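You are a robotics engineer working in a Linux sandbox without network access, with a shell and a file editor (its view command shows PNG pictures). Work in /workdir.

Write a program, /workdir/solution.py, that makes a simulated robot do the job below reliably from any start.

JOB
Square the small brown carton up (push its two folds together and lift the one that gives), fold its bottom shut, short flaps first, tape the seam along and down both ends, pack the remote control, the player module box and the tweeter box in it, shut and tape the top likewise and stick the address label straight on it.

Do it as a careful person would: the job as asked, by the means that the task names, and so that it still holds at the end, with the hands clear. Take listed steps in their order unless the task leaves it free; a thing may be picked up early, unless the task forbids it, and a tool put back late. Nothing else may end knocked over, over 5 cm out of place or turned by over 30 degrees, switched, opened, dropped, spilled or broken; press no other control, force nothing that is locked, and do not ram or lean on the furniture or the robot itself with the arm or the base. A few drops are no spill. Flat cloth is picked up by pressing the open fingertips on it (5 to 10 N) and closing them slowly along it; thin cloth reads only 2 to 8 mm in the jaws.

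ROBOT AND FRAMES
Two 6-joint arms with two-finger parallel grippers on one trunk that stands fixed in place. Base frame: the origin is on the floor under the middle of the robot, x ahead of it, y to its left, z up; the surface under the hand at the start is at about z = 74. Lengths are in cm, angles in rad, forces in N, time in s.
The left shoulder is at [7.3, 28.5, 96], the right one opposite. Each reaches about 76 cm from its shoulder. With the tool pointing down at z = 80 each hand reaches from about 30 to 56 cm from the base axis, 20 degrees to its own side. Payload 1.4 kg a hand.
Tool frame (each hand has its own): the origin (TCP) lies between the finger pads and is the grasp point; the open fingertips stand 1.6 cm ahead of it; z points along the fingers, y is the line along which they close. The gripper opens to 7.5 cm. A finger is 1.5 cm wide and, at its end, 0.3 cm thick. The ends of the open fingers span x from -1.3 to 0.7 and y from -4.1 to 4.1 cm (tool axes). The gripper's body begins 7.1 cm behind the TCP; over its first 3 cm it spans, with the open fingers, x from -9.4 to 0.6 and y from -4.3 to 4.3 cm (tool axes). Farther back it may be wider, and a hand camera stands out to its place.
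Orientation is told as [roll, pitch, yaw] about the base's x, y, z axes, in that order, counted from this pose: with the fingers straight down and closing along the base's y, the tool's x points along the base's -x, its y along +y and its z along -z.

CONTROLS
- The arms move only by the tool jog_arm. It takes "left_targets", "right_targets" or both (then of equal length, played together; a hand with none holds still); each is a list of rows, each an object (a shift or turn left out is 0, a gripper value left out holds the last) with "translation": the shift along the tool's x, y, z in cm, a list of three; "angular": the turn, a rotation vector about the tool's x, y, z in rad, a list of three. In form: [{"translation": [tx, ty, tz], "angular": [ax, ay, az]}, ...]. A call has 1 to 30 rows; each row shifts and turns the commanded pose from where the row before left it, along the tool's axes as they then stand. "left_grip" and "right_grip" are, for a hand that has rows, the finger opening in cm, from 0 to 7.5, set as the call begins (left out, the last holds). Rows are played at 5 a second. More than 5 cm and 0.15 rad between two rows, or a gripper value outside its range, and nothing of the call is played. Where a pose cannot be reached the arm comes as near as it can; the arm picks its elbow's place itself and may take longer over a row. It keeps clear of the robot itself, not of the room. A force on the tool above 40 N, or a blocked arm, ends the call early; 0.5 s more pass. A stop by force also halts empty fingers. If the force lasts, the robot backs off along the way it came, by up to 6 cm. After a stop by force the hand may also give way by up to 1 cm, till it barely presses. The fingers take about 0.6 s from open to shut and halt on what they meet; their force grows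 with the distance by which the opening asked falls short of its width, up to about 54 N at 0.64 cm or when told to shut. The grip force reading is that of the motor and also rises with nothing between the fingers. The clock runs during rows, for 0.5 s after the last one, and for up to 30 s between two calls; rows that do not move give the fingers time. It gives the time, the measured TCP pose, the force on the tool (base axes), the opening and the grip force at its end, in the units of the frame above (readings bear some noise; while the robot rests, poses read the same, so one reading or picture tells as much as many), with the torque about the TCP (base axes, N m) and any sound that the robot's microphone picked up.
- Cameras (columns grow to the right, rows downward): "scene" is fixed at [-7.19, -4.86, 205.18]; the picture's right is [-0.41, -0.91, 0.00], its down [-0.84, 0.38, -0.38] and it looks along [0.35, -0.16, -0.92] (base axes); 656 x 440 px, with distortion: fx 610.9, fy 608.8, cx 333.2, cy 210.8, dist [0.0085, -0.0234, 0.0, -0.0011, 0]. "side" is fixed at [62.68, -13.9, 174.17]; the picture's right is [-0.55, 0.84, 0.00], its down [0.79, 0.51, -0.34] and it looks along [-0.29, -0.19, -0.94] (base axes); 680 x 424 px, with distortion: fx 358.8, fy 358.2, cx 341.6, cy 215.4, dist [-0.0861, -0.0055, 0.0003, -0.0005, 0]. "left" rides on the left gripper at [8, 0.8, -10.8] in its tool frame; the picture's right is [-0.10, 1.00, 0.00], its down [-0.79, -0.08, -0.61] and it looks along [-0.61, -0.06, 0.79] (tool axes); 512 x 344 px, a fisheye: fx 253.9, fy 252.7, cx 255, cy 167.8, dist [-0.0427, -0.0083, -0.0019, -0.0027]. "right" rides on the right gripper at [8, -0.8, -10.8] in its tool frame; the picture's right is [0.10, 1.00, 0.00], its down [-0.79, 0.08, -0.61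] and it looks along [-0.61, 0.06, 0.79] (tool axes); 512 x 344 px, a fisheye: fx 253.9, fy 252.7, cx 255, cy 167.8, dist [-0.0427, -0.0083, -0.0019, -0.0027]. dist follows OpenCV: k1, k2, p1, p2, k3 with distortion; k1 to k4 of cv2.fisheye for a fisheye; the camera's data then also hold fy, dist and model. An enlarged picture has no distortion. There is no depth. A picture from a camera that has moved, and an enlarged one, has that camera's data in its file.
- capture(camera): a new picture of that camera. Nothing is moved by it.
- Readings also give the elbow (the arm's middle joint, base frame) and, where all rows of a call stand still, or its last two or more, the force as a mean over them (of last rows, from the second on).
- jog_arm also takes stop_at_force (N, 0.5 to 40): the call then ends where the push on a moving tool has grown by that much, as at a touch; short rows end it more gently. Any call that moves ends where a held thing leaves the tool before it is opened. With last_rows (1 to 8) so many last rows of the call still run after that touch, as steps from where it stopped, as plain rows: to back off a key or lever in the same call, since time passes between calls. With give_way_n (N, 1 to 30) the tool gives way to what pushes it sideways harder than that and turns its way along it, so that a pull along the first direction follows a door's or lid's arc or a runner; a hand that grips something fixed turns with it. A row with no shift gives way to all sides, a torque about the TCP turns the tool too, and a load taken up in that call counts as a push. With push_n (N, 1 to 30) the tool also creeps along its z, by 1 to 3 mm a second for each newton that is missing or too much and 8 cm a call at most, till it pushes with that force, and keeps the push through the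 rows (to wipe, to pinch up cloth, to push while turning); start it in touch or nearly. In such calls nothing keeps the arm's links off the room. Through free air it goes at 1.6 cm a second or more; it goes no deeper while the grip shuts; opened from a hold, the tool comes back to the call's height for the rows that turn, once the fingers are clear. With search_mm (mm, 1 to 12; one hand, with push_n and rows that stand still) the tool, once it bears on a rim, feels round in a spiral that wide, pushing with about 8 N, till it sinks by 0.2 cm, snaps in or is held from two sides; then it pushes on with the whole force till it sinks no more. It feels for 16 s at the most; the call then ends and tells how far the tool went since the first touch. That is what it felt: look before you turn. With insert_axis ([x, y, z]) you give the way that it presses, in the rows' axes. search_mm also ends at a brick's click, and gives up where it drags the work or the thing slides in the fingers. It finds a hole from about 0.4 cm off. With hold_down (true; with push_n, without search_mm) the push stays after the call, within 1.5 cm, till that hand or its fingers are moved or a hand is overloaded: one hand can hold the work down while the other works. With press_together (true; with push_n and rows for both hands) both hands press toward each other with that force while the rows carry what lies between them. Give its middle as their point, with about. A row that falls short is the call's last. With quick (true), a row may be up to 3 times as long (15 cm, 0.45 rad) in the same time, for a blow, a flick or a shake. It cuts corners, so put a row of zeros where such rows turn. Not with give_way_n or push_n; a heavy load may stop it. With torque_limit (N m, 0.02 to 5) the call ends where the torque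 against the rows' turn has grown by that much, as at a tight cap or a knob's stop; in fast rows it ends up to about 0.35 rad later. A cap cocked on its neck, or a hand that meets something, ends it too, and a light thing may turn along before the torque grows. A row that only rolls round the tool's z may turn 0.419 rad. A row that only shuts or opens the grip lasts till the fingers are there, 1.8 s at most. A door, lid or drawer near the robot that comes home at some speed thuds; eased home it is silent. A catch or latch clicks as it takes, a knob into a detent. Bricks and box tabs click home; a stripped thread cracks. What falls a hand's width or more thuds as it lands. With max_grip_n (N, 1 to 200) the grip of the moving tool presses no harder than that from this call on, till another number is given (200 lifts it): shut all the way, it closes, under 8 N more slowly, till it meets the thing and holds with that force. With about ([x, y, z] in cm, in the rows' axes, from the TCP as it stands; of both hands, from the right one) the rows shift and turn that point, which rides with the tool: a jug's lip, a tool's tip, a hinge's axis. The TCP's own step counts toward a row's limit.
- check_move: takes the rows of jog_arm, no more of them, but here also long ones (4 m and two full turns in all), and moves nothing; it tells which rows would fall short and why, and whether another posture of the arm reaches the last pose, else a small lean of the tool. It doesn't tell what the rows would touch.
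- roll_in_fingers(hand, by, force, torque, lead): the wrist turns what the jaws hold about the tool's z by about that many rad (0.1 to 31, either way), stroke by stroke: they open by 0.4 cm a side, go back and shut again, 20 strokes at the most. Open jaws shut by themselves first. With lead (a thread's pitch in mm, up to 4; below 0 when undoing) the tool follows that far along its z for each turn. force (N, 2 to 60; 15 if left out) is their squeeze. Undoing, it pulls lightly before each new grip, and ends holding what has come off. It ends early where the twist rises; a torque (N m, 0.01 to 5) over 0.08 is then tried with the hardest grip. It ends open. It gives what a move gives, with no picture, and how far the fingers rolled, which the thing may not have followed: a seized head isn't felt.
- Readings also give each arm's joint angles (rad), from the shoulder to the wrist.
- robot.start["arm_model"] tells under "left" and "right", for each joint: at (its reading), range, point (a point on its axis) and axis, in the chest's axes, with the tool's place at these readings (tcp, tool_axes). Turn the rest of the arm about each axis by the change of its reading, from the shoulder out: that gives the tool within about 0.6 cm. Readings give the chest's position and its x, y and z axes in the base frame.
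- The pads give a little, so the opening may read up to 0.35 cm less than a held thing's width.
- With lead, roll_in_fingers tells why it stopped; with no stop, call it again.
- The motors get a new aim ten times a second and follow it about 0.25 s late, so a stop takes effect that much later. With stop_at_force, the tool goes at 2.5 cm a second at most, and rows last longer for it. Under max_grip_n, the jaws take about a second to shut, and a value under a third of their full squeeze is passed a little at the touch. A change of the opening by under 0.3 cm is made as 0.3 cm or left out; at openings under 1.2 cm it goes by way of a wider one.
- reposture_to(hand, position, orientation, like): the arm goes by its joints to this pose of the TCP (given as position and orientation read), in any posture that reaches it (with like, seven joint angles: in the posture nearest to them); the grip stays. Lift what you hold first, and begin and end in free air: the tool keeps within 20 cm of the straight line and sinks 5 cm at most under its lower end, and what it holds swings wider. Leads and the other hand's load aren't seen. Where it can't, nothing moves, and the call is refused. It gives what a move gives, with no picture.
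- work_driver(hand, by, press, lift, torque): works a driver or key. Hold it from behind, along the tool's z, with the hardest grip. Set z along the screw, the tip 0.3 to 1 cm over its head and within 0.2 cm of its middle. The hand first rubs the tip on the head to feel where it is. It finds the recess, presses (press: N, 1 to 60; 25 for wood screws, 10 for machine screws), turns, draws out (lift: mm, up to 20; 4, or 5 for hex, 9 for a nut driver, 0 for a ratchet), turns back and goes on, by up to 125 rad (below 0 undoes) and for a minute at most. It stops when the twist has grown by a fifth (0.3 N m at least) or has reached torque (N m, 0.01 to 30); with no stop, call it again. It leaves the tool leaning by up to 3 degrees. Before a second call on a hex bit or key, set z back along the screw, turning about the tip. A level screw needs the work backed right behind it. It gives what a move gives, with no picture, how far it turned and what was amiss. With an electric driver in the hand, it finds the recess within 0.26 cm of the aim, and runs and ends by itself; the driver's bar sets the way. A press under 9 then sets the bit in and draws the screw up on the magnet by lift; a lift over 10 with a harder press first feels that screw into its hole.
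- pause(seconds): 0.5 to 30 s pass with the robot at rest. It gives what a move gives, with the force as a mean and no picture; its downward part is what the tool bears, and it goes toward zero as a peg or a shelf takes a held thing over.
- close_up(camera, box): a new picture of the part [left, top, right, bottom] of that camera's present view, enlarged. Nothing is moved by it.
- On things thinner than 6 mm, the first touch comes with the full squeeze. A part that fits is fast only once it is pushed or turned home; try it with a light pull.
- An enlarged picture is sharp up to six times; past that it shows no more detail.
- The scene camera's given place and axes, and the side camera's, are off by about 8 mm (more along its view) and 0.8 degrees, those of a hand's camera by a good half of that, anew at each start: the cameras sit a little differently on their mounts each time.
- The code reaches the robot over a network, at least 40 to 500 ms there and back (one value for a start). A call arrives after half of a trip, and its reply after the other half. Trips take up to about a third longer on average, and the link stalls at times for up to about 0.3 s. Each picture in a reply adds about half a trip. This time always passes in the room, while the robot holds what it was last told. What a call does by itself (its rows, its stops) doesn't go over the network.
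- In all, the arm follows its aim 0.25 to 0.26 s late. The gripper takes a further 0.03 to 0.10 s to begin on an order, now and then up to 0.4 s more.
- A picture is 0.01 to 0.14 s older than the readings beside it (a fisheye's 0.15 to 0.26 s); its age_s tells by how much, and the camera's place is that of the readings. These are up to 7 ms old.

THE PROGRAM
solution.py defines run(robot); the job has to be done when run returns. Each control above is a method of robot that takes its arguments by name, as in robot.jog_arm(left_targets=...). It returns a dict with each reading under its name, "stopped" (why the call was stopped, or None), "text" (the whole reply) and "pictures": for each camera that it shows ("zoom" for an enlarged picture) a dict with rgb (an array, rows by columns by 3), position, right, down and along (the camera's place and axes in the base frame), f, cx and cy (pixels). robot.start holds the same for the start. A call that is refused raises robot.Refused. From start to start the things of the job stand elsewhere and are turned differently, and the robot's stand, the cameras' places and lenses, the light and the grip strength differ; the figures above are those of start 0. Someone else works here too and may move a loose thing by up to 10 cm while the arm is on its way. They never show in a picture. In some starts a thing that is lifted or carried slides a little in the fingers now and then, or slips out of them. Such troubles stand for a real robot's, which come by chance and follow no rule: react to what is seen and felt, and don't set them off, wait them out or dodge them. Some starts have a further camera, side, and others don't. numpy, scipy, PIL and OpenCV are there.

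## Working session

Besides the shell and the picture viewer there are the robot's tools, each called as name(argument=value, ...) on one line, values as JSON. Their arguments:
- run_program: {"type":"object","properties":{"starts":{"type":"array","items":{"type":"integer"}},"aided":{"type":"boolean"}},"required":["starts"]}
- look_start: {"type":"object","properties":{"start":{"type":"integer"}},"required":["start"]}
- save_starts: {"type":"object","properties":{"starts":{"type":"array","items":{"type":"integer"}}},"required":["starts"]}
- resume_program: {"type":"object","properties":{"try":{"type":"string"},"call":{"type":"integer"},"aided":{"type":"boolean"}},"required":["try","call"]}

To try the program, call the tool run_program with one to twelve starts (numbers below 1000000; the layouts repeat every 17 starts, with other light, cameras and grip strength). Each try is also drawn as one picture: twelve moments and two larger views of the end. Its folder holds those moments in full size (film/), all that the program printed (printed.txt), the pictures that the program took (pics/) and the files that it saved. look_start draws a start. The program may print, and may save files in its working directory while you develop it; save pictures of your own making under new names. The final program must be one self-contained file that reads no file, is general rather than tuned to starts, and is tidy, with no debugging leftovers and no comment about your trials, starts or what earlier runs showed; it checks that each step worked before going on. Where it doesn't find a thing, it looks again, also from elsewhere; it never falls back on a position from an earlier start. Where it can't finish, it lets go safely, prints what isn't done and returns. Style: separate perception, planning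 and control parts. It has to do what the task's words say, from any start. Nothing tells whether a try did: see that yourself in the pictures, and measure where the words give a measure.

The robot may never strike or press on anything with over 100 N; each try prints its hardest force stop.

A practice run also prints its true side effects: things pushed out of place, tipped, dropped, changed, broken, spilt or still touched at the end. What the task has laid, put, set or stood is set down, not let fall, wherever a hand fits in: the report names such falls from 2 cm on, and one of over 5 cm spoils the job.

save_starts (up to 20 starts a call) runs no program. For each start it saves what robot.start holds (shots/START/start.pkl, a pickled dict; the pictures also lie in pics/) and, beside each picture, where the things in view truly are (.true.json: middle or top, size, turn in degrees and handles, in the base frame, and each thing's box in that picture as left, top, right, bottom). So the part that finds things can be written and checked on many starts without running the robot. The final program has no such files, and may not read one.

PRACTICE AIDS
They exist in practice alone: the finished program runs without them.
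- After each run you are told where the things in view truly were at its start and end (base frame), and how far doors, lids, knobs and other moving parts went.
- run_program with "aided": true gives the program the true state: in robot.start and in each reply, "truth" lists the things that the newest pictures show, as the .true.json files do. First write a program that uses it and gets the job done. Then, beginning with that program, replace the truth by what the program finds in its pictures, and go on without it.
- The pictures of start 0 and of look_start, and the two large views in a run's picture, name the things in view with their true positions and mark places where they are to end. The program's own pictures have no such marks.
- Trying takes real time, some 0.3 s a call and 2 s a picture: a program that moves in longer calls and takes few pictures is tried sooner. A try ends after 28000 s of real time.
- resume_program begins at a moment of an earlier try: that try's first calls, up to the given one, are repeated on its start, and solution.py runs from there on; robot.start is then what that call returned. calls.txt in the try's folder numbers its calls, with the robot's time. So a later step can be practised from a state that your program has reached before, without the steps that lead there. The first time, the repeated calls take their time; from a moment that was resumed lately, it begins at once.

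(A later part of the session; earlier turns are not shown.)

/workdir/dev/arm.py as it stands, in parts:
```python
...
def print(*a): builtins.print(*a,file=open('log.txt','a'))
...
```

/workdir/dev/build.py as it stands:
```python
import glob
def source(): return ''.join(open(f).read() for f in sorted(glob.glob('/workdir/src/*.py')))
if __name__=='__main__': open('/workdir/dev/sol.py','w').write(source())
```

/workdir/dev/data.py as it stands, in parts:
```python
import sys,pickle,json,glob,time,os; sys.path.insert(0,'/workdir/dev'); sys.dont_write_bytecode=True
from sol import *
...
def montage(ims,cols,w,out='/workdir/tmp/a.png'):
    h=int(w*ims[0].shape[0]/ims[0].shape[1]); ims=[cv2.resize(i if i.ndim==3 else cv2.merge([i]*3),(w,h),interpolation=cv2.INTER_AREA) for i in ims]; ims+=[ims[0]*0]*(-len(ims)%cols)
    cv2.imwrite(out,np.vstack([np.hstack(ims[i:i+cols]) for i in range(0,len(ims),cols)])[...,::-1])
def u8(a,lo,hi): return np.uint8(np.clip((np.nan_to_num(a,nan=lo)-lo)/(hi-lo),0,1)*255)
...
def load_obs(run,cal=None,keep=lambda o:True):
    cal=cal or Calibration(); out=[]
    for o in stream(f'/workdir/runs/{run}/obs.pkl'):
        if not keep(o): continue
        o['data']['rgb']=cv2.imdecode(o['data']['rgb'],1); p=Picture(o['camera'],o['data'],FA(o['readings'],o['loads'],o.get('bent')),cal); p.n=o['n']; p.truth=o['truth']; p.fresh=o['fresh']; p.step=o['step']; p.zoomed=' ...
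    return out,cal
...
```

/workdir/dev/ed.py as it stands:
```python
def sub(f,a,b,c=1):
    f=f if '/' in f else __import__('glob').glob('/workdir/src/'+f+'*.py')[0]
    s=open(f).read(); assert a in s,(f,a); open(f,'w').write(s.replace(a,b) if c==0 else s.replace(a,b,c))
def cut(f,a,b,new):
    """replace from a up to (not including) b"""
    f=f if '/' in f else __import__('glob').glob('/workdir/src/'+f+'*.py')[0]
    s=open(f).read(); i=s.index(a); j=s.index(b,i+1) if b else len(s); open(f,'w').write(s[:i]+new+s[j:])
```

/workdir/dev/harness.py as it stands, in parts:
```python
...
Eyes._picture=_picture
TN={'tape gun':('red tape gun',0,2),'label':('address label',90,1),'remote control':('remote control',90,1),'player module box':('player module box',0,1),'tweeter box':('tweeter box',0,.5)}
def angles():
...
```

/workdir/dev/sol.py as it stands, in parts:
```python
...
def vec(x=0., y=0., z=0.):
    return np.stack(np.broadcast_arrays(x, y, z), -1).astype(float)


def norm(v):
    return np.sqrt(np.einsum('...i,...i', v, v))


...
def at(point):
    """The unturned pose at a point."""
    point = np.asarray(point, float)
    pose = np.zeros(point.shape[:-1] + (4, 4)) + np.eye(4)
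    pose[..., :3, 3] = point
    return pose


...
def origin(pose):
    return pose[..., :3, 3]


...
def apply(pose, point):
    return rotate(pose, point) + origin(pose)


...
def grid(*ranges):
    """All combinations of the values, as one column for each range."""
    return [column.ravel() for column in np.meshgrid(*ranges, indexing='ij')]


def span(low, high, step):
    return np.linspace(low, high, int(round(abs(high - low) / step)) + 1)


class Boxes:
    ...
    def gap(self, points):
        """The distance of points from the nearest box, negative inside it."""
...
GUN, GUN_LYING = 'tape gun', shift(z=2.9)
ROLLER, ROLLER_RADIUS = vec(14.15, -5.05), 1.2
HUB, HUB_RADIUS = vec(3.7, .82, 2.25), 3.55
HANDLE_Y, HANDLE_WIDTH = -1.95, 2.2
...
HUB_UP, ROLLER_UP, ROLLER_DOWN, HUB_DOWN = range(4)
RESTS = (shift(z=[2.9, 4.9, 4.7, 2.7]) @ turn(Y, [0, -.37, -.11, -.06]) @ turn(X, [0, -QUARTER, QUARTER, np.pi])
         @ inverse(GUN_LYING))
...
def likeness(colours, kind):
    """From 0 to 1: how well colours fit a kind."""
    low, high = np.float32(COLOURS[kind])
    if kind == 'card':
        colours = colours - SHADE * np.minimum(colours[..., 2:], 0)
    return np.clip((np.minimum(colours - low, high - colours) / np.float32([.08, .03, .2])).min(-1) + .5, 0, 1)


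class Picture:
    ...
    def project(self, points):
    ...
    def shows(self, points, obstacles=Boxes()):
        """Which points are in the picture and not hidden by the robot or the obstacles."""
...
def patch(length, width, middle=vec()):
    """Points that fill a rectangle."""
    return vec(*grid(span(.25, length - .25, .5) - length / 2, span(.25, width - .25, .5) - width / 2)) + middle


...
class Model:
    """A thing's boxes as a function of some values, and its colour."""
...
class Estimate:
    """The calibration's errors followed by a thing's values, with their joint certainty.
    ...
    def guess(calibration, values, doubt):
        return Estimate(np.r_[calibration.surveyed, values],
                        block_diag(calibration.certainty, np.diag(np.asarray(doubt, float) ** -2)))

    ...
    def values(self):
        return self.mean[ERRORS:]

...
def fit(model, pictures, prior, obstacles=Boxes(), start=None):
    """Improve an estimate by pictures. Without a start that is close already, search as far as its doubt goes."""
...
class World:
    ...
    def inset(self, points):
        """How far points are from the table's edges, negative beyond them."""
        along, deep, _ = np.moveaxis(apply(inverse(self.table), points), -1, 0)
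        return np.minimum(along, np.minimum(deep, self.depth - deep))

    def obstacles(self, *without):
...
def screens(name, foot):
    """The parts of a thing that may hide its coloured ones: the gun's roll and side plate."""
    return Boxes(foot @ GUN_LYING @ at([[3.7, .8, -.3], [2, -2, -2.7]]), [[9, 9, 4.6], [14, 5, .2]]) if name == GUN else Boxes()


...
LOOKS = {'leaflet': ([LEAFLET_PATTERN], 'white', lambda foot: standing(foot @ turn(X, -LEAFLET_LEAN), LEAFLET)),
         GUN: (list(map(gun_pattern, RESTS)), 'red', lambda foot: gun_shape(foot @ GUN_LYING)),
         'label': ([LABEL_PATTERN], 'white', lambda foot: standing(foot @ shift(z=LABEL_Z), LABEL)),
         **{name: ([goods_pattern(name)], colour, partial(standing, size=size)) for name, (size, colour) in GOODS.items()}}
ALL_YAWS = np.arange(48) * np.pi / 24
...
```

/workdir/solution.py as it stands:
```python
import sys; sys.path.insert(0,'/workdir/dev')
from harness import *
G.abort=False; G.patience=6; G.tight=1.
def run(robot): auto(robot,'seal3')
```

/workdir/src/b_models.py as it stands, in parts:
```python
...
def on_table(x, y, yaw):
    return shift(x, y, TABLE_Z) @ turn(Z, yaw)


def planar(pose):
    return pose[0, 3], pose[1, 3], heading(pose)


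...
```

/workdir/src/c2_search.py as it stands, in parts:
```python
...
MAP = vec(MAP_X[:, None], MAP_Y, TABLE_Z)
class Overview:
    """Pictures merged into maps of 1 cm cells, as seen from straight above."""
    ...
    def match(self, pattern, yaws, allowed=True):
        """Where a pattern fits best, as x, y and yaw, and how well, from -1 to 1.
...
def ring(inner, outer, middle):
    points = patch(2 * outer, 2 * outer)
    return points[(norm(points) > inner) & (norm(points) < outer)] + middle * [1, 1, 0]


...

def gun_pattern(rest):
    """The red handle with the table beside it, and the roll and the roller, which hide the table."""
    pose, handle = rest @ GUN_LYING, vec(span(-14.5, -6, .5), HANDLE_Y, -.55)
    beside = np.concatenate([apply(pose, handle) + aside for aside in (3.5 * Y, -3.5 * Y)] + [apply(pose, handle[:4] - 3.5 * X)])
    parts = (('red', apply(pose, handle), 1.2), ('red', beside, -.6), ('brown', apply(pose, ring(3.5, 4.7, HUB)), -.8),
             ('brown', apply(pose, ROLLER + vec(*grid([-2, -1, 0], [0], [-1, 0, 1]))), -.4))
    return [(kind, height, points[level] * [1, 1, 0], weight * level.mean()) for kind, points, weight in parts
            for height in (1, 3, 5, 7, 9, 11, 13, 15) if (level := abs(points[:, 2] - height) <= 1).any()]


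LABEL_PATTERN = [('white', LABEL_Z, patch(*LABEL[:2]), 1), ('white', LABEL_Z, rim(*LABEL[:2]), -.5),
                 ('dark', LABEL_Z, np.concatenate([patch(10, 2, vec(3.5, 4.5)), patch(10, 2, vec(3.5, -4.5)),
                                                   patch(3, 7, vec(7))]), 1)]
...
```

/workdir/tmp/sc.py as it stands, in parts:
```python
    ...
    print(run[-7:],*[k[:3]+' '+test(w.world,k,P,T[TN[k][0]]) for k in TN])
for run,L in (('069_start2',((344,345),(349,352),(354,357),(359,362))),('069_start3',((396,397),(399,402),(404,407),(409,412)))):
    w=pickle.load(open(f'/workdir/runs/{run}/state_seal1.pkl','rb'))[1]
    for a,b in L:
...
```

```bash
cd /workdir; cat > tmp/g2.py <<'E'
import sys,glob; sys.path.insert(0,'/workdir/dev')
from data import *
import harness
ims=[]
for run,L in (('069_start2',((344,362),)),('069_start3',((396,412),))):
    w=pickle.load(open(f'/workdir/runs/{run}/state_seal1.pkl','rb'))[1]
    for a,b in L:
        P,_=load_obs(run,w.calibration,lambda o:a<=o['n']<=b); t=P[-1].truth['red tape gun']; print(t)
        c=np.array(t['centre']); o=w.world.obstacles(GUN); print('gap',o.gap(c),'inset',w.world.inset(c), 'clutter',origin(w.world.clutter.poses),w.world.clutter.sizes, planar(w.world.places[GUN]))
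        k=0
        for p in P:
            if not p.shows(c[None],o)[0] and p.camera in HANDS: continue
            q=p.project(c); r=20*p.focal[0]/norm(c-origin(p.pose))
            if p.camera=='left' or (p.camera in('scene','side') and p.n>a+8): continue
            ims.append(cv2.putText(cv2.resize(cv2.getRectSubPix(p.rgb,(int(2*r),int(2*r)),tuple(map(float,q))),(260,260)),f'{p.n}{p.camera}',(3,15),0,.5,(255,255,0),1)); k+=1
            if k==5: break
montage(ims,5,260)
E
python3 tmp/g2.py
```

```text
{'name': 'red tape gun', 'centre': [33.4, -45.2, 93.8], 'size': [30.7, 12.5, 5.8], 'yaw': 83.0, 'tilt': 70, 'foot_top_z': [77.3, 110.4], 'handles': [[34.1, -49.0, 102.5]]}
gap 21.132557 inset 25.441717844998266 clutter [[ 14.  -64.   76. ]
 [ 21.  -85.5  76. ]
 [ 22.5 -64.5  76. ]
 [ 20.5 -62.5  76. ]
 [ 23.5 -73.   76. ]
 [ 26.5 -97.   76. ]
 [ 32.5 -90.5  76. ]
 [ 30.5 -77.   76. ]
 [ 54.5 -92.   76. ]] [[ 4.  6.  4.]
 [ 8. 31.  4.]
 [ 7.  7.  4.]
 [ 3.  3.  4.]
 [ 3.  4.  4.]
 [ 3.  8.  4.]
 [13. 21.  4.]
 [ 5.  6.  4.]
 [19. 18.  4.]] (np.float64(35.19817394279795), np.float64(-37.123382932140316), np.float64(0.11613855398422086))
{'name': 'red tape gun', 'centre': [27.9, -56.4, 76.7], 'size': [30.7, 12.5, 5.8], 'yaw': 53.0, 'tilt': 176, 'foot_top_z': [72.8, 80.7], 'handles': [[20.9, -62.8, 76.1]]}
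gap 10.710567 inset 34.9727068294589 clutter [[-17.5 -83.5  76. ]
 [-14.  -94.5  76. ]
 [ 10.5 -98.   76. ]] [[7. 7. 4.]
 [6. 5. 4.]
 [3. 4. 4.]] (np.float64(11.75959591308301), np.float64(-70.00190538081316), np.float64(-0.8551954992105842))
```

View /workdir/tmp/a.png

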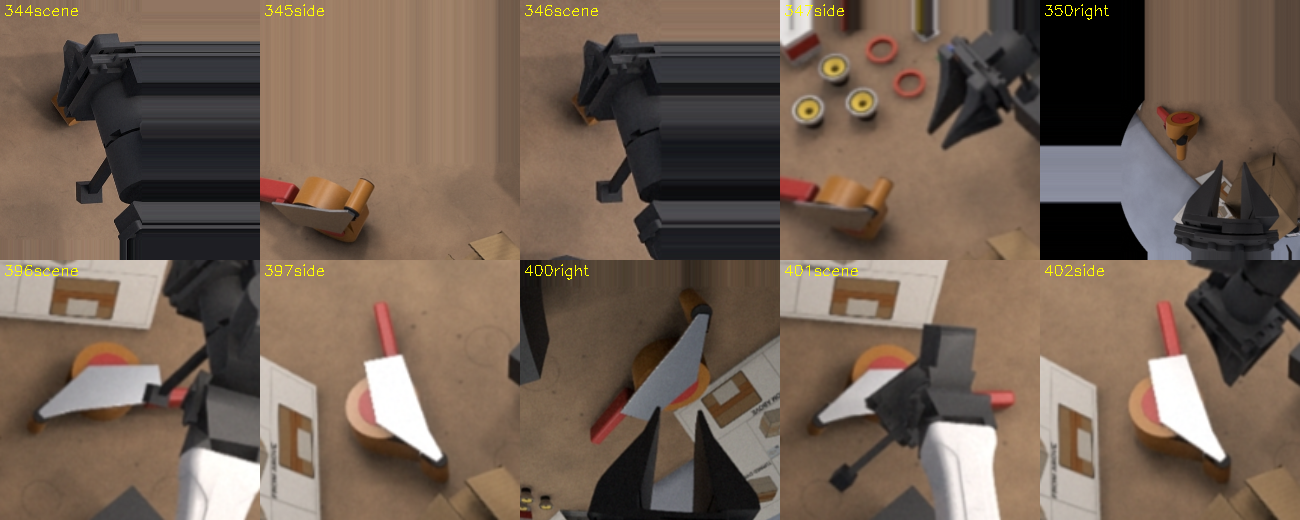

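```bash
cd /workdir; ls runs/069_start3 | head -30; grep -il "side effect\|out of place" -r runs/069_start3 runs/069_start2 --include=*.txt --include=*.json | head; grep -n "COLOURS" -A9 src/c1_pictures.py | head -24; cat src/e_control.py
```

```text
calls.txt
film
film.png
fits.pkl
held.pkl
hist.pkl
log.txt
obs.pkl
pics
printed.txt
solution.py
state_fail.pkl
state_room.pkl
state_seal1.pkl
state_square.pkl
state_survey.pkl
state_up1.pkl
truth.pkl
65:COLOURS = {'table': ((-.14, -.045, -1), (.1, .03, .7)),
66-           'card': ((-.03, .03, -1.3), (.26, .13, .8)),
67-           'brown': ((-.14, -.045, -1.3), (.26, .13, .8)),
68-           'tape': ((.24, .04, -1.3), (1.5, .5, 1)),
69-           'white': ((-.52, -.15, .3), (-.22, -.02, 2)),
70-           'dark': ((-.7, -.2, -2), (-.28, -.04, .1)),
71-           'grey': ((-.58, -.18, -1.6), (-.25, -.04, .45)),
72-           'green': ((-.9, .08, -1.5), (-.15, .9, .8)),
73-           'blue': ((-2.5, -.7, -1.5), (-.85, -.15, .5)),
74-           'red': ((.03, -.7, -1.2), (1.8, -.14, .8))}
--
81:    low, high = np.float32(COLOURS[kind])
82-    if kind == 'card':
83-        colours = colours - SHADE * np.minimum(colours[..., 2:], 0)
84-    return np.clip((np.minimum(colours - low, high - colours) / np.float32([.08, .03, .2])).min(-1) + .5, 0, 1)
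85-
86-
87-class Picture:
88-    """A picture with its camera, and with the state that the arms were in."""
89-
90-    def __init__(self, camera, data, arms, calibration):


# =============================================================================
# Control
# =============================================================================

ROW_SHIFT, ROW_TURN = 4.4, .132
# Friction keeps a joint this far behind its command.
JOINT_LAG = .004


@dataclass
class Load:
    """A thing in a hand: its foot in the tool's frame, and from that its balls and centre of weight."""
    name: str
    pose: np.ndarray
    width: float
    shape: np.ndarray
    weight: float = 0.
    balance: np.ndarray = field(default_factory=vec)

    @property
    def balls(self):
        return place_balls(self.pose, self.shape)


class Arms:
    """Moves the hands to true poses. The joints are springs, so a force is a command beyond the pose."""

    def __init__(self, robot, calibration):
        self.robot, self.calibration = robot, calibration
        self.readings = robot.start
        self.commands = {hand: read_pose(robot.start, hand) for hand in HANDS}
        self.aims = {hand: Aim(self.commands[hand]) for hand in HANDS}
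        self.lags = {hand: np.zeros(6) for hand in HANDS}
        self.loads = {}

    def joints(self, hand):
        return read_joints(self.readings, hand)

    def bent(self, hand):
        """The joint angles with what the links give under their load."""
        joints, wrench = self.joints(hand), self.aims[hand].wrench + self._weight(hand, self.aims[hand].pose)
        return joints - FLEX * deflection(hand, joints, wrench)

    def pose(self, hand):
        return self.calibration.arm(hand).pose(self.bent(hand))

    def miss(self, hand, point=TIP):
        """Where a point of the tool is, from where it is aimed."""
        return apply(self.pose(hand), point) - apply(self.aims[hand].pose, point)

    def opening(self, hand):
        return self.readings[hand + '_grip_width']

    def holds(self, hand):
        return hand in self.loads and abs(self.opening(hand) - self.loads[hand].width) < .8

    def load_balls(self, hand):
        return self.loads[hand].balls if hand in self.loads else None

    def balls(self, hand):
        return self.calibration.arm(hand).balls(self.joints(hand), self.opening(hand), self.load_balls(hand))

    def force(self, hand, point=TIP):
        """The force that a point of the tool exerts, judged by how far the joints trail their command."""
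        read, pose = self.joints(hand), read_pose(self.readings, hand)
        trail = solve_joints(hand, self.commands[hand])[0] - self._resting_command(hand)
        per_newton = deflection(hand, read, wrench_at(pose, point, np.eye(3)))
        weights = np.sqrt(JOINT_STIFFNESS)
        return np.linalg.lstsq((per_newton * weights).T, trail * weights, rcond=None)[0]

    def move(self, ways, pace=1., grips=None, **options):
        """Take each hand in straight lines through its aims (or bare poses), both hands in step."""
        count = max(len(way) for way in ways.values())
        corners = {}
        for hand, way in ways.items():
            aims = as_aims(way)
            corners[hand] = [self.aims[hand]] + aims + aims[-1:] * (count - len(aims))
        poses, wrenches = {hand: [] for hand in ways}, {hand: [] for hand in ways}
        for index in range(count):
            pieces = int(max(self._rows(aims[index].pose, aims[index + 1].pose) for aims in corners.values()) * 1.05) + 1
            shares = np.arange(1, pieces + 1) / pieces
            for hand, aims in corners.items():
                first, last = aims[index:index + 2]
                poses[hand].extend(blend(first.pose, last.pose, shares))
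                wrenches[hand].extend(first.wrench + shares[:, None] * (last.wrench - first.wrench))
        self.aims.update({hand: aims[-1] for hand, aims in corners.items()})
        self._play({hand: self._command_joints(hand, np.array(poses[hand]), np.array(wrenches[hand])) for hand in ways},
                   pace, grips, options)

    def push(self, ways, force):
        """Go through aims whose wrenches are those for one newton, with the force that it takes to keep up with them.

        The force is a first guess, and the last one is returned.
        """
        for aims in zip(*ways.values()):
            aims = dict(zip(ways, aims))
            for _ in range(4):
                self.move({hand: [Aim(aim.pose, force * aim.wrench)] for hand, aim in aims.items()}, .3)
                lag = -sum(self.miss(hand) @ aim.wrench[:3] for hand, aim in aims.items())
                give = sum(deflection(hand, self.joints(hand), aim.wrench) ** 2 @ JOINT_STIFFNESS for hand, aim in aims.items())
                force = np.clip(force + np.clip(.7 * lag / give, -2, 2), 1, 12)
                if lag < .4 * len(aims):
                    break
        return force

    def lower(self, hand, way):
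        """Go down through aims in short steps, and tell whether nothing held the hand up."""
        for aim in as_aims(way):
            first = self.aims[hand].pose
            for pose in blend(first, aim.pose, np.linspace(0, 1, int(distance(first, aim.pose)[0] / 2.2) + 2)[1:]):
                self.move({hand: [pose]}, .3)
                if self.miss(hand)[2] > 1.2:
                    return False
        return True

    def follow(self, routes, pace=1., grips=None):
        """Take the hands through free air by way of these joint angles."""
        poses = {hand: self.calibration.arm(hand).pose(joints) for hand, joints in routes.items()}
        self.aims.update({hand: Aim(way[-1]) for hand, way in poses.items()})
        self._play({hand: self._command_joints(hand, way, np.zeros(6)) for hand, way in poses.items()}, pace, grips, {})
        self.trim(*routes)

    def grip(self, openings, force=200):
        """Set the jaws, and wait until they are there."""
        self.move({hand: [self.aims[hand]] * 3 for hand in openings}, grips=openings, max_grip_n=force)

    def shut(self, force, *hands):
        """Shut the jaws until they press, and return the least opening that is left."""
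        self.grip(dict.fromkeys(hands, 0), force)
        for _ in range(3):
            if any(self.readings[hand + '_grip_force'] < 9 and self.opening(hand) > .12 for hand in hands):
                self.move({hand: [self.aims[hand]] * 2 for hand in hands})
        return min(map(self.opening, hands))

    def trim(self, *hands):
        """In free air a hand rests close to its command, which keeps the record of that from drifting."""
        for hand in hands:
            resting = tool_pose(hand, self._resting_command(hand))
            apart, turned = distance(self.commands[hand], resting)
            self.commands[hand] = blend(self.commands[hand], resting, .6 if apart < 1 and turned < .05 else 1.)

    def _resting_command(self, hand):
        read = self.joints(hand)
        return read + self.lags[hand] + deflection(hand, read, self._weight(hand, self.aims[hand].pose))

    @staticmethod
    def _rows(first, last):
        apart, turned = distance(first, last)
        return np.maximum(apart / ROW_SHIFT, turned / ROW_TURN)

    def _weight(self, hand, pose):
        load = self.loads.get(hand)
        return np.zeros(6) if load is None else wrench_at(pose, apply(load.pose, load.balance), load.weight * Z)

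    def _command_joints(self, hand, poses, wrenches):
        """Where a joint would pass its limit, the tool gives up its direction and keeps its tip in place."""
        arm, tips = self.calibration.arm(hand), apply(poses, TIP)
        for _ in range(6):
            joints = arm.solve(poses)[0]
            lead = (1 + FLEX) * deflection(hand, joints, wrenches + self._weight(hand, poses))
            commanded = np.clip(joints + lead, JOINT_LOW + [.03, .03, .35, .03, .03, .03], JOINT_HIGH - .03)
            if np.allclose(commanded, joints + lead):
                break
            poses = tip_at(tips, attitude(arm.pose(commanded - lead)))
        last = solve_joints(hand, self.commands[hand])[0] - self.lags[hand]
        for joints, step in zip(commanded, np.diff(commanded, axis=0, prepend=[last])):
            self.lags[hand] = np.clip(self.lags[hand] + step, -JOINT_LAG, JOINT_LAG)
            joints += self.lags[hand]
        return commanded

    def _play(self, paths, pace, grips, options):
        """Cut ways through commanded joint angles into rows, and play them."""
        paths = {hand: np.vstack([solve_joints(hand, self.commands[hand])[0], path]) for hand, path in paths.items()}
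        fine = [tool_pose(hand, np.linspace(path[:-1], path[1:], 9)) for hand, path in paths.items()]
        counts = np.max([8 * self._rows(poses[:-1], poses[1:]).max(0) for poses in fine], 0) // pace + 1
        poses = {hand: tool_pose(hand, np.concatenate([np.linspace(a, b, int(count) + 1)[1:]
                                                       for a, b, count in zip(path, path[1:], counts)]))
                 for hand, path in paths.items()}
        for start in range(0, int(counts.sum()), 30):
            self._jog({hand: np.concatenate([[self.commands[hand]], way[start:start + 30]]) for hand, way in poses.items()},
                      {hand + '_grip': float(np.clip(opening, 0, WIDE_OPEN)) for hand, opening in (grips or {}).items()} | options)

    def _jog(self, ways, arguments):
        """Play one call through commanded poses, and keep track of where it leaves the commands."""
        for hand, way in ways.items():
            arguments[hand + '_targets'] = [{'translation': origin(row).tolist(), 'angular': rotation_vector(row).tolist()}
                                            for row in inverse(way[:-1]) @ way[1:]]
        try:
            self.readings = self.robot.jog_arm(**arguments)
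        except self.robot.Refused as refusal:
            self._give_up(f'a move was refused ({refusal})')
        if self.readings['stopped']:
            self.commands = {hand: read_pose(self.readings, hand) for hand in HANDS}
            self._give_up(f'a move was stopped ({self.readings["stopped"]})')
        shorts = re.findall(r'(left|right) hand out of reach.*?row (\d+).*?short by ([\d.]+) cm', self.readings['text'])
        row = min(int(short[1]) for short in shorts) if shorts else len(way) - 1
        self.commands.update({hand: way[row] for hand, way in ways.items()})
        for hand, _, short in shorts:
            resting = tool_pose(hand, self._resting_command(hand))
            apart = distance(self.commands[hand], resting)[0]
            self.commands[hand] = blend(self.commands[hand], resting, min(float(short) / (apart + .01), 1))
        if any(float(short[2]) > 2 for short in shorts):
            self._give_up('a hand does not reach its aim')
        if row < len(way) - 1:
            self._jog({hand: np.concatenate([blend(self.commands[hand], way[row + 1], [0, .5]), way[row + 1:]])
                       for hand, way in ways.items()}, arguments)

    def _give_up(self, reason):
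        self.aims = {hand: Aim(self.pose(hand)) for hand in HANDS}
        raise Trouble(reason)
```

```bash
cd /workdir; cat > tmp/e1.py <<'E'
import sys; sys.path.insert(0,'/workdir/dev')
from ed import *
cut('c2','def gun_pattern(rest):','LABEL_PATTERN =','''def gun_pattern(rest):
    """The red handle with the table beside it, what shows of the red hub from above, and the roll and the roller."""
    pose, hub = rest @ GUN_LYING, ring(0, HUB_RADIUS - .3, HUB) + HUB * Z * rest[2, 2]
    handle = apply(pose, vec(span(-14.5, -6, .5), HANDLE_Y, -.55))
    parts = (('red', handle, 1.2), ('red', np.concatenate([handle + 3.5 * Y, handle - 3.5 * Y, handle[:4] - 3.5 * X]), -.6),
             ('red', apply(pose, hub[(hub[:, 1] > 1.3) | (hub[:, 2] > 0)]), abs(rest[2, 2])),
             ('brown', apply(pose, ring(3.5, 4.7, HUB)), -.6), ('brown', apply(pose, ROLLER + vec(*grid([-2, -1, 0], [0], [-1, 0, 1]))), -.4))
    return [(kind, height, points[level] * [1, 1, 0], weight * level.mean()) for kind, points, weight in parts
            for height in range(1, 16, 2) if (level := points[:, 2] // 2 == height // 2).any()]


''')
E
cat dev/ed.py; python3 tmp/e1.py; python3 dev/build.py; sed -n '/^def gun_pattern/,/^LEAFLET_PAT/p' src/c2_search.py | tail -8
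cat > tmp/sc.py <<'E'
import sys,glob; sys.path.insert(0,'/workdir/dev')
from data import *
import harness
def test(W,cal,P,c,name=GUN):
    o=W.obstacles(name); O=Overview(P,o); ok=(W.inset(MAP)>1)&(o.gap(MAP+Z)>1); d=norm((MAP-c)[...,:2]); out=[]
    _,col,shape=LOOKS[name]
    for m in (d<9,d>24):
      R=[]
      for k,p in enumerate(LOOKS[name][0]):
        pl,s=O.match(p,ALL_YAWS,ok&m); g=on_table(*pl)@RESTS[k]
        e=fit(Model(lambda *v:shape(on_table(*v)@RESTS[k]),col),P,Estimate.guess(cal,pl,[2,2,.22]),o+screens(name,g))
        R.append((s,e.support,norm(e.values[:2]-c[:2])))
      out.append(R)
    return ' '.join('%2.0f+%2.0f@%.0f'%(100*s,100*u,e) for s,u,e in out[0])+'  (%.0f+%.0f)'%tuple(100*np.array(max(out[1],key=lambda r:r[0]+r[1])[:2]))
for run,c,L in (('069_start2',(47.5,-53.3,78.9),((344,345),(349,352),(354,357),(359,362))),('069_start3',(27.9,-56.4,76.7),((396,397),(399,402),(404,407),(409,412)))):
    w=pickle.load(open(f'/workdir/runs/{run}/state_seal1.pkl','rb'))[1]
    for a,b in L:
        P,_=load_obs(run,w.calibration,lambda o:a<=o['n']<=b); print(a,test(w.world,w.calibration,P,np.array(c)),'|',test(w.world,w.calibration,[p for p in P if p.camera!='side'],np.array(c)))
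for d in sorted(glob.glob('/workdir/runs/069_start*'))[::2]:
    run=d.split('/')[-1]; n,w,T=pickle.load(open(d+'/state_room.pkl','rb')); P,_=load_obs(run,w.calibration,lambda o:o['step']=='survey' and o['n']>0)
    P=[p for p in P if not p.zoomed]; P=P[6:]
    print(run[-7:],test(w.world,w.calibration,P,np.array(T['red tape gun']['centre'])))
E
time python3 tmp/sc.py
```

```text
def sub(f,a,b,c=1):
    f=f if '/' in f else __import__('glob').glob('/workdir/src/'+f+'*.py')[0]
    s=open(f).read(); assert a in s,(f,a); open(f,'w').write(s.replace(a,b) if c==0 else s.replace(a,b,c))
def cut(f,a,b,new):
    """replace from a up to (not including) b"""
    f=f if '/' in f else __import__('glob').glob('/workdir/src/'+f+'*.py')[0]
    s=open(f).read(); i=s.index(a); j=s.index(b,i+1) if b else len(s); open(f,'w').write(s[:i]+new+s[j:])
    return [(kind, height, points[level] * [1, 1, 0], weight * level.mean()) for kind, points, weight in parts
            for height in range(1, 16, 2) if (level := points[:, 2] // 2 == height // 2).any()]


LABEL_PATTERN = [('white', LABEL_Z, patch(*LABEL[:2]), 1), ('white', LABEL_Z, rim(*LABEL[:2]), -.5),
                 ('dark', LABEL_Z, np.concatenate([patch(10, 2, vec(3.5, 4.5)), patch(10, 2, vec(3.5, -4.5)),
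                                                   patch(3, 7, vec(7))]), 1)]
LEAFLET_PATTERN = ([('white', z, patch(42, 1, vec(0, z * np.tan(LEAFLET_LEAN))), .5) for z in (1, 12, 24)]
344 22+27@5 69+82@1 53+54@2 18+ 0@9  (28+42) |  8+ 0@9 11+ 0@9 11+ 0@9  7+ 0@9  (19+0)
349 15+24@2 78+72@1 49+39@2 13+39@2  (38+0) | 24+28@2 76+78@0 50+39@3 37+ 0@8  (41+0)
354 12+28@4 81+85@1 50+37@2 13+40@2  (38+0) | 18+26@1 77+72@2 52+26@2 32+19@4  (38+0)
359  9+25@4 75+48@1 49+31@2 12+67@2  (37+0) | 12+27@3 34+20@1 31+ 0@6 15+ 0@8  (36+0)
396 12+26@1 84+31@3 75+35@1 55+83@1  (40+0) | 14+34@10 31+ 0@2 28+33@3 16+ 0@2  (38+0)
399 20+31@1 79+31@4 81+45@1 53+68@1  (40+0) | 25+27@1 73+38@5 74+75@2 51+65@1  (37+0)
404 15+23@0 78+61@3 82+41@1 58+68@1  (37+0) | 25+25@0 61+19@5 74+48@1 41+67@1  (38+0)
409 33+60@4 77+44@5 77+47@1 52+76@1  (16+44) | 40+71@4 70+47@5 62+76@2 51+80@1  (39+0)
_start0 71+78@0 55+33@2 33+48@2 48+68@3  (42+42)
start14 72+79@0 57+36@1 56+21@5 52+36@3  (42+0)
_start2 78+90@0 63+52@0 56+52@3 55+64@4  (28+51)
_start5 75+76@1 67+49@1 47+42@3 54+60@3  (42+0)
_start8 83+85@0 64+33@1 74+20@2 59+59@4  (24+49)
real	1m56.154s
user	2m20.005s
sys	0m0.532s
```

```bash
cd /workdir; cat > tmp/g3.py <<'E'
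import sys,glob; sys.path.insert(0,'/workdir/dev')
from data import *
import harness
ims=[]
w=pickle.load(open(f'/workdir/runs/069_start3/state_seal1.pkl','rb'))[1]
P,_=load_obs('069_start3',w.calibration,lambda o:396<=o['n']<=412)
o=w.world.obstacles(GUN); O=Overview(P,o); pl,s=O.match(LOOKS[GUN][0][3],ALL_YAWS,norm((MAP-[27.9,-56.4,0])[...,:2])<9)
e=fit(Model(lambda *v:LOOKS[GUN][2](on_table(*v)@RESTS[3]),'red'),P,Estimate.guess(w.calibration,pl,[2,2,.22]),o+screens(GUN,on_table(*pl)@RESTS[3])); print(pl,e.values)
G=on_table(*e.values)@RESTS[3]@GUN_LYING
pts=apply(G,vec(span(-17,17,.1)[None],span(8,-8,.1)[:,None],-2.7))
for p in P:
    if p.camera=='left' or not p.shows(origin(G)[None],o)[0]: continue
    uv=np.float32(p.project(pts.reshape(-1,3)).reshape(*pts.shape[:2],2)); im=cv2.remap(p.rgb,uv[...,0],uv[...,1],1); c=cv2.remap(p.colours,uv[...,0],uv[...,1],1)
    im[::50,:]=im[::50,:]//2; im[:,20::50]=im[:,20::50]//2
    ims+=[cv2.putText(im,p.camera,(3,15),0,.5,(255,255,0)),u8(np.dstack([likeness(c,k) for k in('red','tape','brown')]),0,1)]
montage(ims[:12],4,340)
E
python3 tmp/g3.py
```

```text
[ 28.  -57.    0.9] [ 28.2 -55.6   0.9]
```

View /workdir/tmp/a.png

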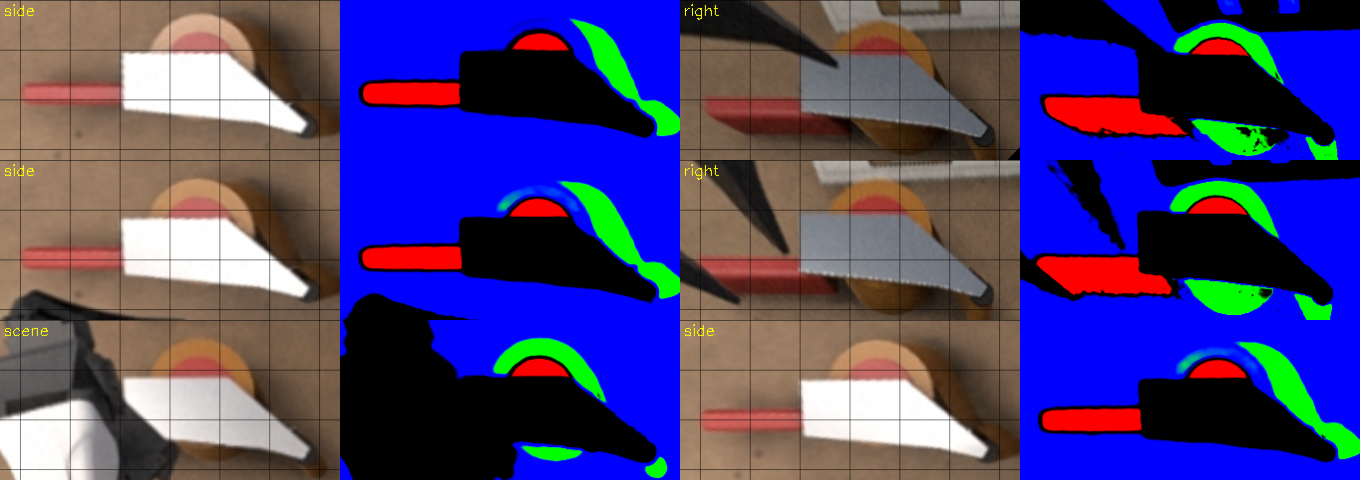

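```bash
cd /workdir; cat > tmp/e1.py <<'E'
import sys; sys.path.insert(0,'/workdir/dev')
from ed import *
cut('c2','def gun_pattern(rest):','LABEL_PATTERN =','''def gun_pattern(rest):
    """The red handle with nothing red beside it, the roller, and what faces up: the red hub, the side plate or the roll."""
    pose, handle, hub = RESTS[rest] @ GUN_LYING, vec(span(-14.5, -6, .5), HANDLE_Y, -.55), ring(0, HUB_RADIUS - .3, HUB)
    aside, plate, roll = 3.5 * pose[1, :3], patch(10, 4, vec(1, -.5, -2.7)), ring(4.2, 5.2, HUB)
    parts = [('red', handle, 1.2), ('red', np.concatenate([handle + aside, handle - aside, handle[:4] - 3.5 * X]), -.6),
             ('brown', ROLLER + vec(*grid([-1, 0], [0], [-1, 0, 1])), -.4)]
    parts += {HUB_UP: [('red', hub + HUB * Z, 1.1), ('red', roll + HUB * Z, -.4)],
              HUB_DOWN: [('red', hub[hub[:, 1] > 2.6] - HUB * Z, .5), ('brown', plate, -.5), ('tape', plate, -.5)],
              }.get(rest, [('tape', roll[apply(pose, roll)[:, 2] > 7], 1.5)])
    return [(kind, height, apply(pose, points[level]) * [1, 1, 0], weight * level.mean()) for kind, points, weight in parts
            for height in range(1, 16, 2) if (level := apply(pose, points)[:, 2] // 2 == height // 2).any()]


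''')
sub('c5','list(map(gun_pattern, RESTS))','list(map(gun_pattern, range(4)))')
sub('c5','at([[3.7, .8, -.3], [2, -2, -2.7]]), [[9, 9, 4.6], [14, 5, .2]]','at([[3.7, .8, -.3], [2, -.6, -2.7]]), [[9, 9, 4.6], [14, 6, .2]]')
E
python3 tmp/e1.py; python3 dev/build.py; time python3 tmp/sc.py
```

```text
344 29+27@5 77+84@1 60+66@2 28+27@3  (21+42) |  8+ 0@9  8+ 0@9  8+ 0@9  7+ 0@9  (19+0)
349 23+29@4 86+80@1 48+62@2 24+55@1  (25+0) | 29+28@2 76+78@0 41+34@2 33+55@10  (37+0)
354 20+30@4 87+85@1 44+60@2 28+38@2  (31+0) | 25+29@10 80+61@1 37+35@5 43+58@10  (31+0)
359 16+26@4 84+85@1 57+72@2 23+52@1  (31+0) | 18+ 8@3 39+19@2 40+ 7@8 14+ 0@7  (23+32)
396 22+23@4 14+35@3 14+68@1 78+68@1  (24+0) | 16+ 0@5 25+ 0@6 19+29@8 22+ 0@1  (29+0)
399 34+38@4 16+50@6 15+45@1 82+68@1  (26+0) | 36+41@4 29+55@6 31+49@1 81+64@1  (29+0)
404 30+24@4 16+11@5 13+38@1 81+80@1  (27+6) | 23+17@8 20+ 9@3 14+61@2 65+70@1  (28+10)
409 43+60@4 13+47@5 15+46@1 83+76@1  (20+25) | 39+71@4 32+43@6 36+76@2 61+80@1  (23+23)
_start0 71+78@0 18+29@4 23+11@8 47+65@3  (34+0)
start14 80+79@0 41+32@1 27+21@0 49+48@4  (33+0)
_start2 81+90@0 23+47@1 19+50@3 46+63@4  (29+51)
_start5 77+76@1 37+26@1 31+36@5 61+57@5  (22+28)
_start8 82+85@0 24+33@1 34+48@2 49+60@4  (26+23)
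real	1m33.959s
user	1m57.845s
sys	0m0.465s
```

```bash
cd /workdir; cat src/g3_carton.py; grep -n "recognise\|anywhere\|NAMES\|def \|sight\|search" dev/harness.py dev/fake.py | cut -c1-190
```

```text
# =============================================================================
# The job: squaring the carton up and turning it
# =============================================================================

FLAP_GRIP, CREASE_GRIP = 20, 30


def make_room(work):
    """Choose where to work, move aside the goods that lie there, and slide the flat carton into reach."""
    arms, world = work.arms, work.world
    work.spot, work.bed = work_spot(work.calibration, world)
    goal = squaring_spot(work.calibration, world, work.spot)
    zone, moved = squaring_zone(world.carton, goal) + work_zone(work.spot), []
    for _ in range(8):
        crowding = in_the_way(world, zone, moved)
        apart, turned = distance(world.carton.foot, goal)
        if crowding:
            moved.append(min(crowding, key=lambda name: norm(origin(world.places[name]) - SHOULDER[LEFT])))
            set_aside(work, moved[-1], zone)
            continue
        if apart < 2.5 and turned < .12:
            return
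        halfway = at(origin(blend(world.carton.foot, goal, .6))) @ attitude(world.carton.foot)
        stages = work.approach('carton', lambda carton: dragging(carton, goal), lambda carton: dragging(carton, halfway, [RIGHT]))
        for name in GOODS:
            work.glance(name)
        if not in_the_way(world, zone, moved):
            work.play(stages, press=.4, drag=.4, leave=.6)
            world.carton = world.carton.placed(goal if LEFT in stages['drag'] else halfway)
            work.look('carton')
    raise Trouble('the flat carton does not come to its place')


def square_up(work):
    world = work.world

    def sheared(shear):
        return replace(world.carton, shear=shear).placed(lower_wall(world.carton) @ shift(WIDTH / 2 * np.cos(shear)))

    for attempt in range(10):
        if abs(world.carton.shear - QUARTER) < .06:
            return
        if world.carton.shear < .3:
            stages = work.approach('carton', partial(squeezing, higher=(0, .12, -.12)[attempt % 3]))
            work.foresee(sheared(.5), sheared(FLAT))
            work.play(stages, lower=.5, pinch=.25, squeeze=.5)
            if attempt:
                work.play(stages, strain=.5)
            work.play(stages, lift=.25, leave=.4)
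        else:
            stages = work.approach('carton', bending)
            work.foresee(sheared(1.5), sheared(1), world.carton)
            work.play(stages, lower=.5, push=.35, clear=.8, bend=.35)
            time.sleep(3)
            work.play(stages, leave=.35)
        work.judge()
    raise Trouble('the carton does not stay square')


def pinch_flaps(work, force, *hands):
    if not .15 < work.arms.shut(force, *hands) < 1:
        raise Trouble('the jaws miss a flap')


def raise_up(work):
    """Turn the lying carton by a quarter onto the work spot."""
    bring(work, raising_spot(work.calibration, work.world, work.spot))
    stages = work.approach('carton', *(partial(raising, goal=work.spot, hand=hand) for hand in HANDS))
    hand, = stages['reach']
    work.foresee(work.world.carton.rolled().placed(work.spot), work.world.carton)
    work.play(stages, reach=.5)
    pinch_flaps(work, FLAP_GRIP, hand)
    work.play(stages, swing=.6)
    work.arms.grip({hand: 1.6})
    work.play(stages, settle=.3)
    work.arms.grip({hand: 4.5})
    work.play(stages, leave=.6)
    work.judge()


def lay_down(work):
    """Turn the upright carton by a quarter."""
    stages = work.approach('carton', partial(tipping, goal=work.bed))
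    work.foresee(work.world.carton.rolled().placed(work.bed), work.world.carton)
    work.play(stages, pinch=.3, swing=.5, lower=.3, leave=.4)
    work.judge()


def stand_up(work):
    """Turn the carton by quarters, its near side going up, until it stands with an open mouth on top."""
    world = work.world
    for _ in range(6):
        if not world.carton.upright:
            raise_up(work)
        elif world.carton.flaps[NEAR] > NEARLY_SHUT:
            lay_down(work)
        else:
            return
    raise Trouble('the carton does not stand up')


def true_up(work):
    """Make the upright tube square again, since handling lets it spring back."""
    world = work.world
    for _ in range(3):
        if work.room(truing(world.carton, work.spot), 'carton') < 0:
            centre(work)
        stages = work.approach('carton', partial(truing, goal=work.spot))
        work.foresee(replace(world.carton, shear=QUARTER).placed(work.spot), world.carton)
        work.play(stages, lower=.6)
        pinch_flaps(work, FLAP_GRIP, *HANDS)
        work.play(stages, twist=.3)
        work.arms.grip(dict.fromkeys(HANDS, 3))
        work.play(stages, leave=.7)
        work.judge()
        if abs(world.carton.shear - QUARTER) < .07:
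            return
    raise Trouble('the carton does not stand square')


def spread(work, flaps):
    """Straighten two opposite flaps, if one leans into the mouth."""
    world = work.world
    for _ in range(3):
        if max(world.carton.flaps[flap] for flap in flaps) > .15:
            stages = work.approach('carton', partial(spreading, flaps=flaps), partial(spreading, flaps=flaps[::-1]))
            work.foresee(world.carton.folded(dict.fromkeys(flaps, 0)), world.carton)
            work.play(stages, lower=.4)
            work.arms.push(stages['bend'], 2.5)
            work.play(stages, leave=.5)
            world.carton = read_flaps(world, work.judge())


def slide(work, goal, *plans):
    stages, carton = work.approach('carton', *plans), work.world.carton
    work.foresee(*map(carton.placed, blend(carton.foot, goal, [1, .67, .33, 0])))
    work.play(stages, pinch=.4, slide=.45, leave=.6)
    work.judge()


def bring(work, goal):
    """Slide the carton to a place, in as many strokes as it takes."""
    for _ in range(4):
        carton = work.world.carton
        apart, turned = distance(carton.foot, goal)
        if apart < 2.5 and turned < .12:
            return
        slide(work, goal, *(partial(sliding, goal=place, quarters=quarters) for place in blend(carton.foot, goal, [1, .67, .33])
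                            for quarters in ((0, 1, -1) if carton.upright and turned > .5 else (0,))))


def centre(work):
    bring(work, work.spot)


def turn_about(work):
    """Turn the shut carton end for end, in strokes."""
    world = work.world
    for _ in range(7):
        turned = wrap(world.carton.yaw - heading(work.spot) - QUARTER) + QUARTER
        strokes = [stroke for stroke in HALF_TURN if stroke[0] > turned + .3]
        if not strokes:
            world.carton = replace(world.carton, yaw=wrap(world.carton.yaw + np.pi))
            return
        goal = work.spot @ turn(Z, strokes[0][0])
        slide(work, goal, partial(sliding, goal=goal, quarters=strokes[0][1]))
    raise Trouble('the carton does not turn')
dev/harness.py:7:def log(*a):
dev/harness.py:11:def walls():
dev/harness.py:15:    def __init__(s,robot): s.r=robot; s.start=robot.start; s.Refused=robot.Refused; s.note(robot.start)
dev/harness.py:16:    def __getstate__(s): return {'r':None}
dev/harness.py:17:    def note(s,r):
dev/harness.py:20:    def call(s,name,k):
dev/harness.py:29:    def jog_arm(s,**k): return s.call('jog_arm',k)
dev/harness.py:30:    def capture(s,**k): return s.call('capture',k)
dev/harness.py:31:    def close_up(s,**k): return s.call('close_up',k)
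dev/harness.py:32:    def check_move(s,**k): return s.call('check_move',k)
dev/harness.py:34:def _picture(self,camera,data):
dev/harness.py:42:def angles():
dev/harness.py:45:def tube(T=None):
dev/harness.py:48:def safe(default):
dev/harness.py:49:    def deco(f):
dev/harness.py:50:        def g(*a,**k):
dev/harness.py:56:def off(world,name,place=None):
dev/harness.py:62:_rec=sol.recognise; _fc=sol.find_carton
dev/harness.py:63:def _recognise(world,name,pictures,cal,anywhere=False):
dev/harness.py:64:    ok=_rec(world,name,pictures,cal,anywhere)
dev/harness.py:67:        if (not ok and anywhere) or (ok and (norm(e[:2])>.8 or abs(e[2])>5 or G.verbose or anywhere and G.step!='survey')): log('see',name[:5],'*'*anywhere,e)
dev/harness.py:69:def _find_carton(world,states,pictures,cal,anywhere=False):
dev/harness.py:70:    c,e=_fc(world,states,pictures,cal,anywhere); o=off(world,'carton',c.foot)
dev/harness.py:71:    if G.keep: pickle.dump((G.n,G.step,[getattr(p,'n',0) for p in pictures],states[0],anywhere,world,cal,c,e.support,o),open('fits.pkl','ab'))
dev/harness.py:73:    elif e.support<.43 or norm(o[:2])>.7 or abs(o[2])>2.5 or G.verbose: log('fit','*'*anywhere,''.join(p.camera[:2] for p in pictures),e.support,o,f'sh{DEG(c.shear):.0f}',*
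dev/harness.py:75:sol.recognise=_recognise; sol.find_carton=_find_carton
dev/harness.py:77:def report(name,hands=HANDS):
dev/harness.py:84:def chosen_(ways,numbers):
dev/harness.py:91:def displace_(stages,hand,motion):
dev/harness.py:97:def move_(self,ways,*a,**k):
dev/harness.py:113:def push_(self,ways,force):
dev/harness.py:118:def mark(name):
dev/harness.py:121:def begin(robot,frm=None):
dev/harness.py:129:NAMES='survey room square up1 seal1 about1 seal2 up2 pack1 pack2 pack3 seal3 about2 seal4 gun label clear'.split()
dev/harness.py:130:def steps(a='survey',b='clear'): return [(n,f) for n,(_,f) in list(zip(NAMES,sol.STEPS))[NAMES.index(a):NAMES.index(b)+1]]
dev/harness.py:131:def where(e): return ' '.join(f'{f.name}:{f.lineno}' for f in [f for f in traceback.extract_tb(e.__traceback__) if 'harness' not in f.filename][-6:])
dev/harness.py:132:def go(robot,steps,frm=None):
dev/harness.py:138:            def g(w):
dev/harness.py:152:def _fit_held(name,held,p,cal):
dev/harness.py:160:def shut_(self,force,*o):
dev/harness.py:166:def judge_(self):
dev/harness.py:176:def rf_(world,pictures):
dev/harness.py:182:def spy(name):
dev/harness.py:184:    def g(*a):
dev/harness.py:191:def choose_(cal,ways,o,others=None):
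dev/harness.py:194:def goto_(self,ways,numbers,busy=False):
dev/harness.py:199:def appr_(self,name,*a,**k): G.thing=name; return _appr(self,name,*a,**k)
dev/harness.py:201:def sid_(cal,w,name,*a):
dev/harness.py:204:def auto(robot,last='clear'):
dev/harness.py:211:            if abs(t-int(tt))<2.5 and name in NAMES:
dev/harness.py:215:def explain(w,ways,thing,busy=True):
dev/fake.py:6:    def __init__(s,n):
dev/fake.py:10:    def jog_arm(s,**k):
dev/fake.py:23:    def capture(s,camera): s.r['clock']+=.45; return {'pictures':{camera:s.start['pictures'][camera]},'stopped':None}
dev/fake.py:24:    def close_up(s,camera,box): s.r['clock']+=.45; return {'pictures':{'zoom':s.start['pictures'][camera]},'stopped':None}
dev/fake.py:30:    def _survey(w): w.world.__dict__.update(W[G.start%17].__dict__); w.gun_home=w.world.places[GUN]; G.troubles=0
dev/fake.py:32:    def _judge(s): o=s.outcomes or [s.world.carton]; s.world.carton=replace(o[0],shear=1.55) if o[0].shear>1.4 else o[0]; s.outcomes=[]; return []
dev/fake.py:33:    sol.read_flaps=lambda w,p:w.carton; sol.recognise=lambda *a:True; sol.shows_packed=lambda *a:True; sol.fit_label=lambda w,e,*a:e; _ls=sol.lay_strip
dev/fake.py:34:    def ls(*a): _ls(*a); G.taped=G.step
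dev/fake.py:38:    def ap(s,name,*a,**k): G.name=name; return _ap(s,name,*a,**k)
dev/fake.py:39:    def grip(s,o,force=200):
```

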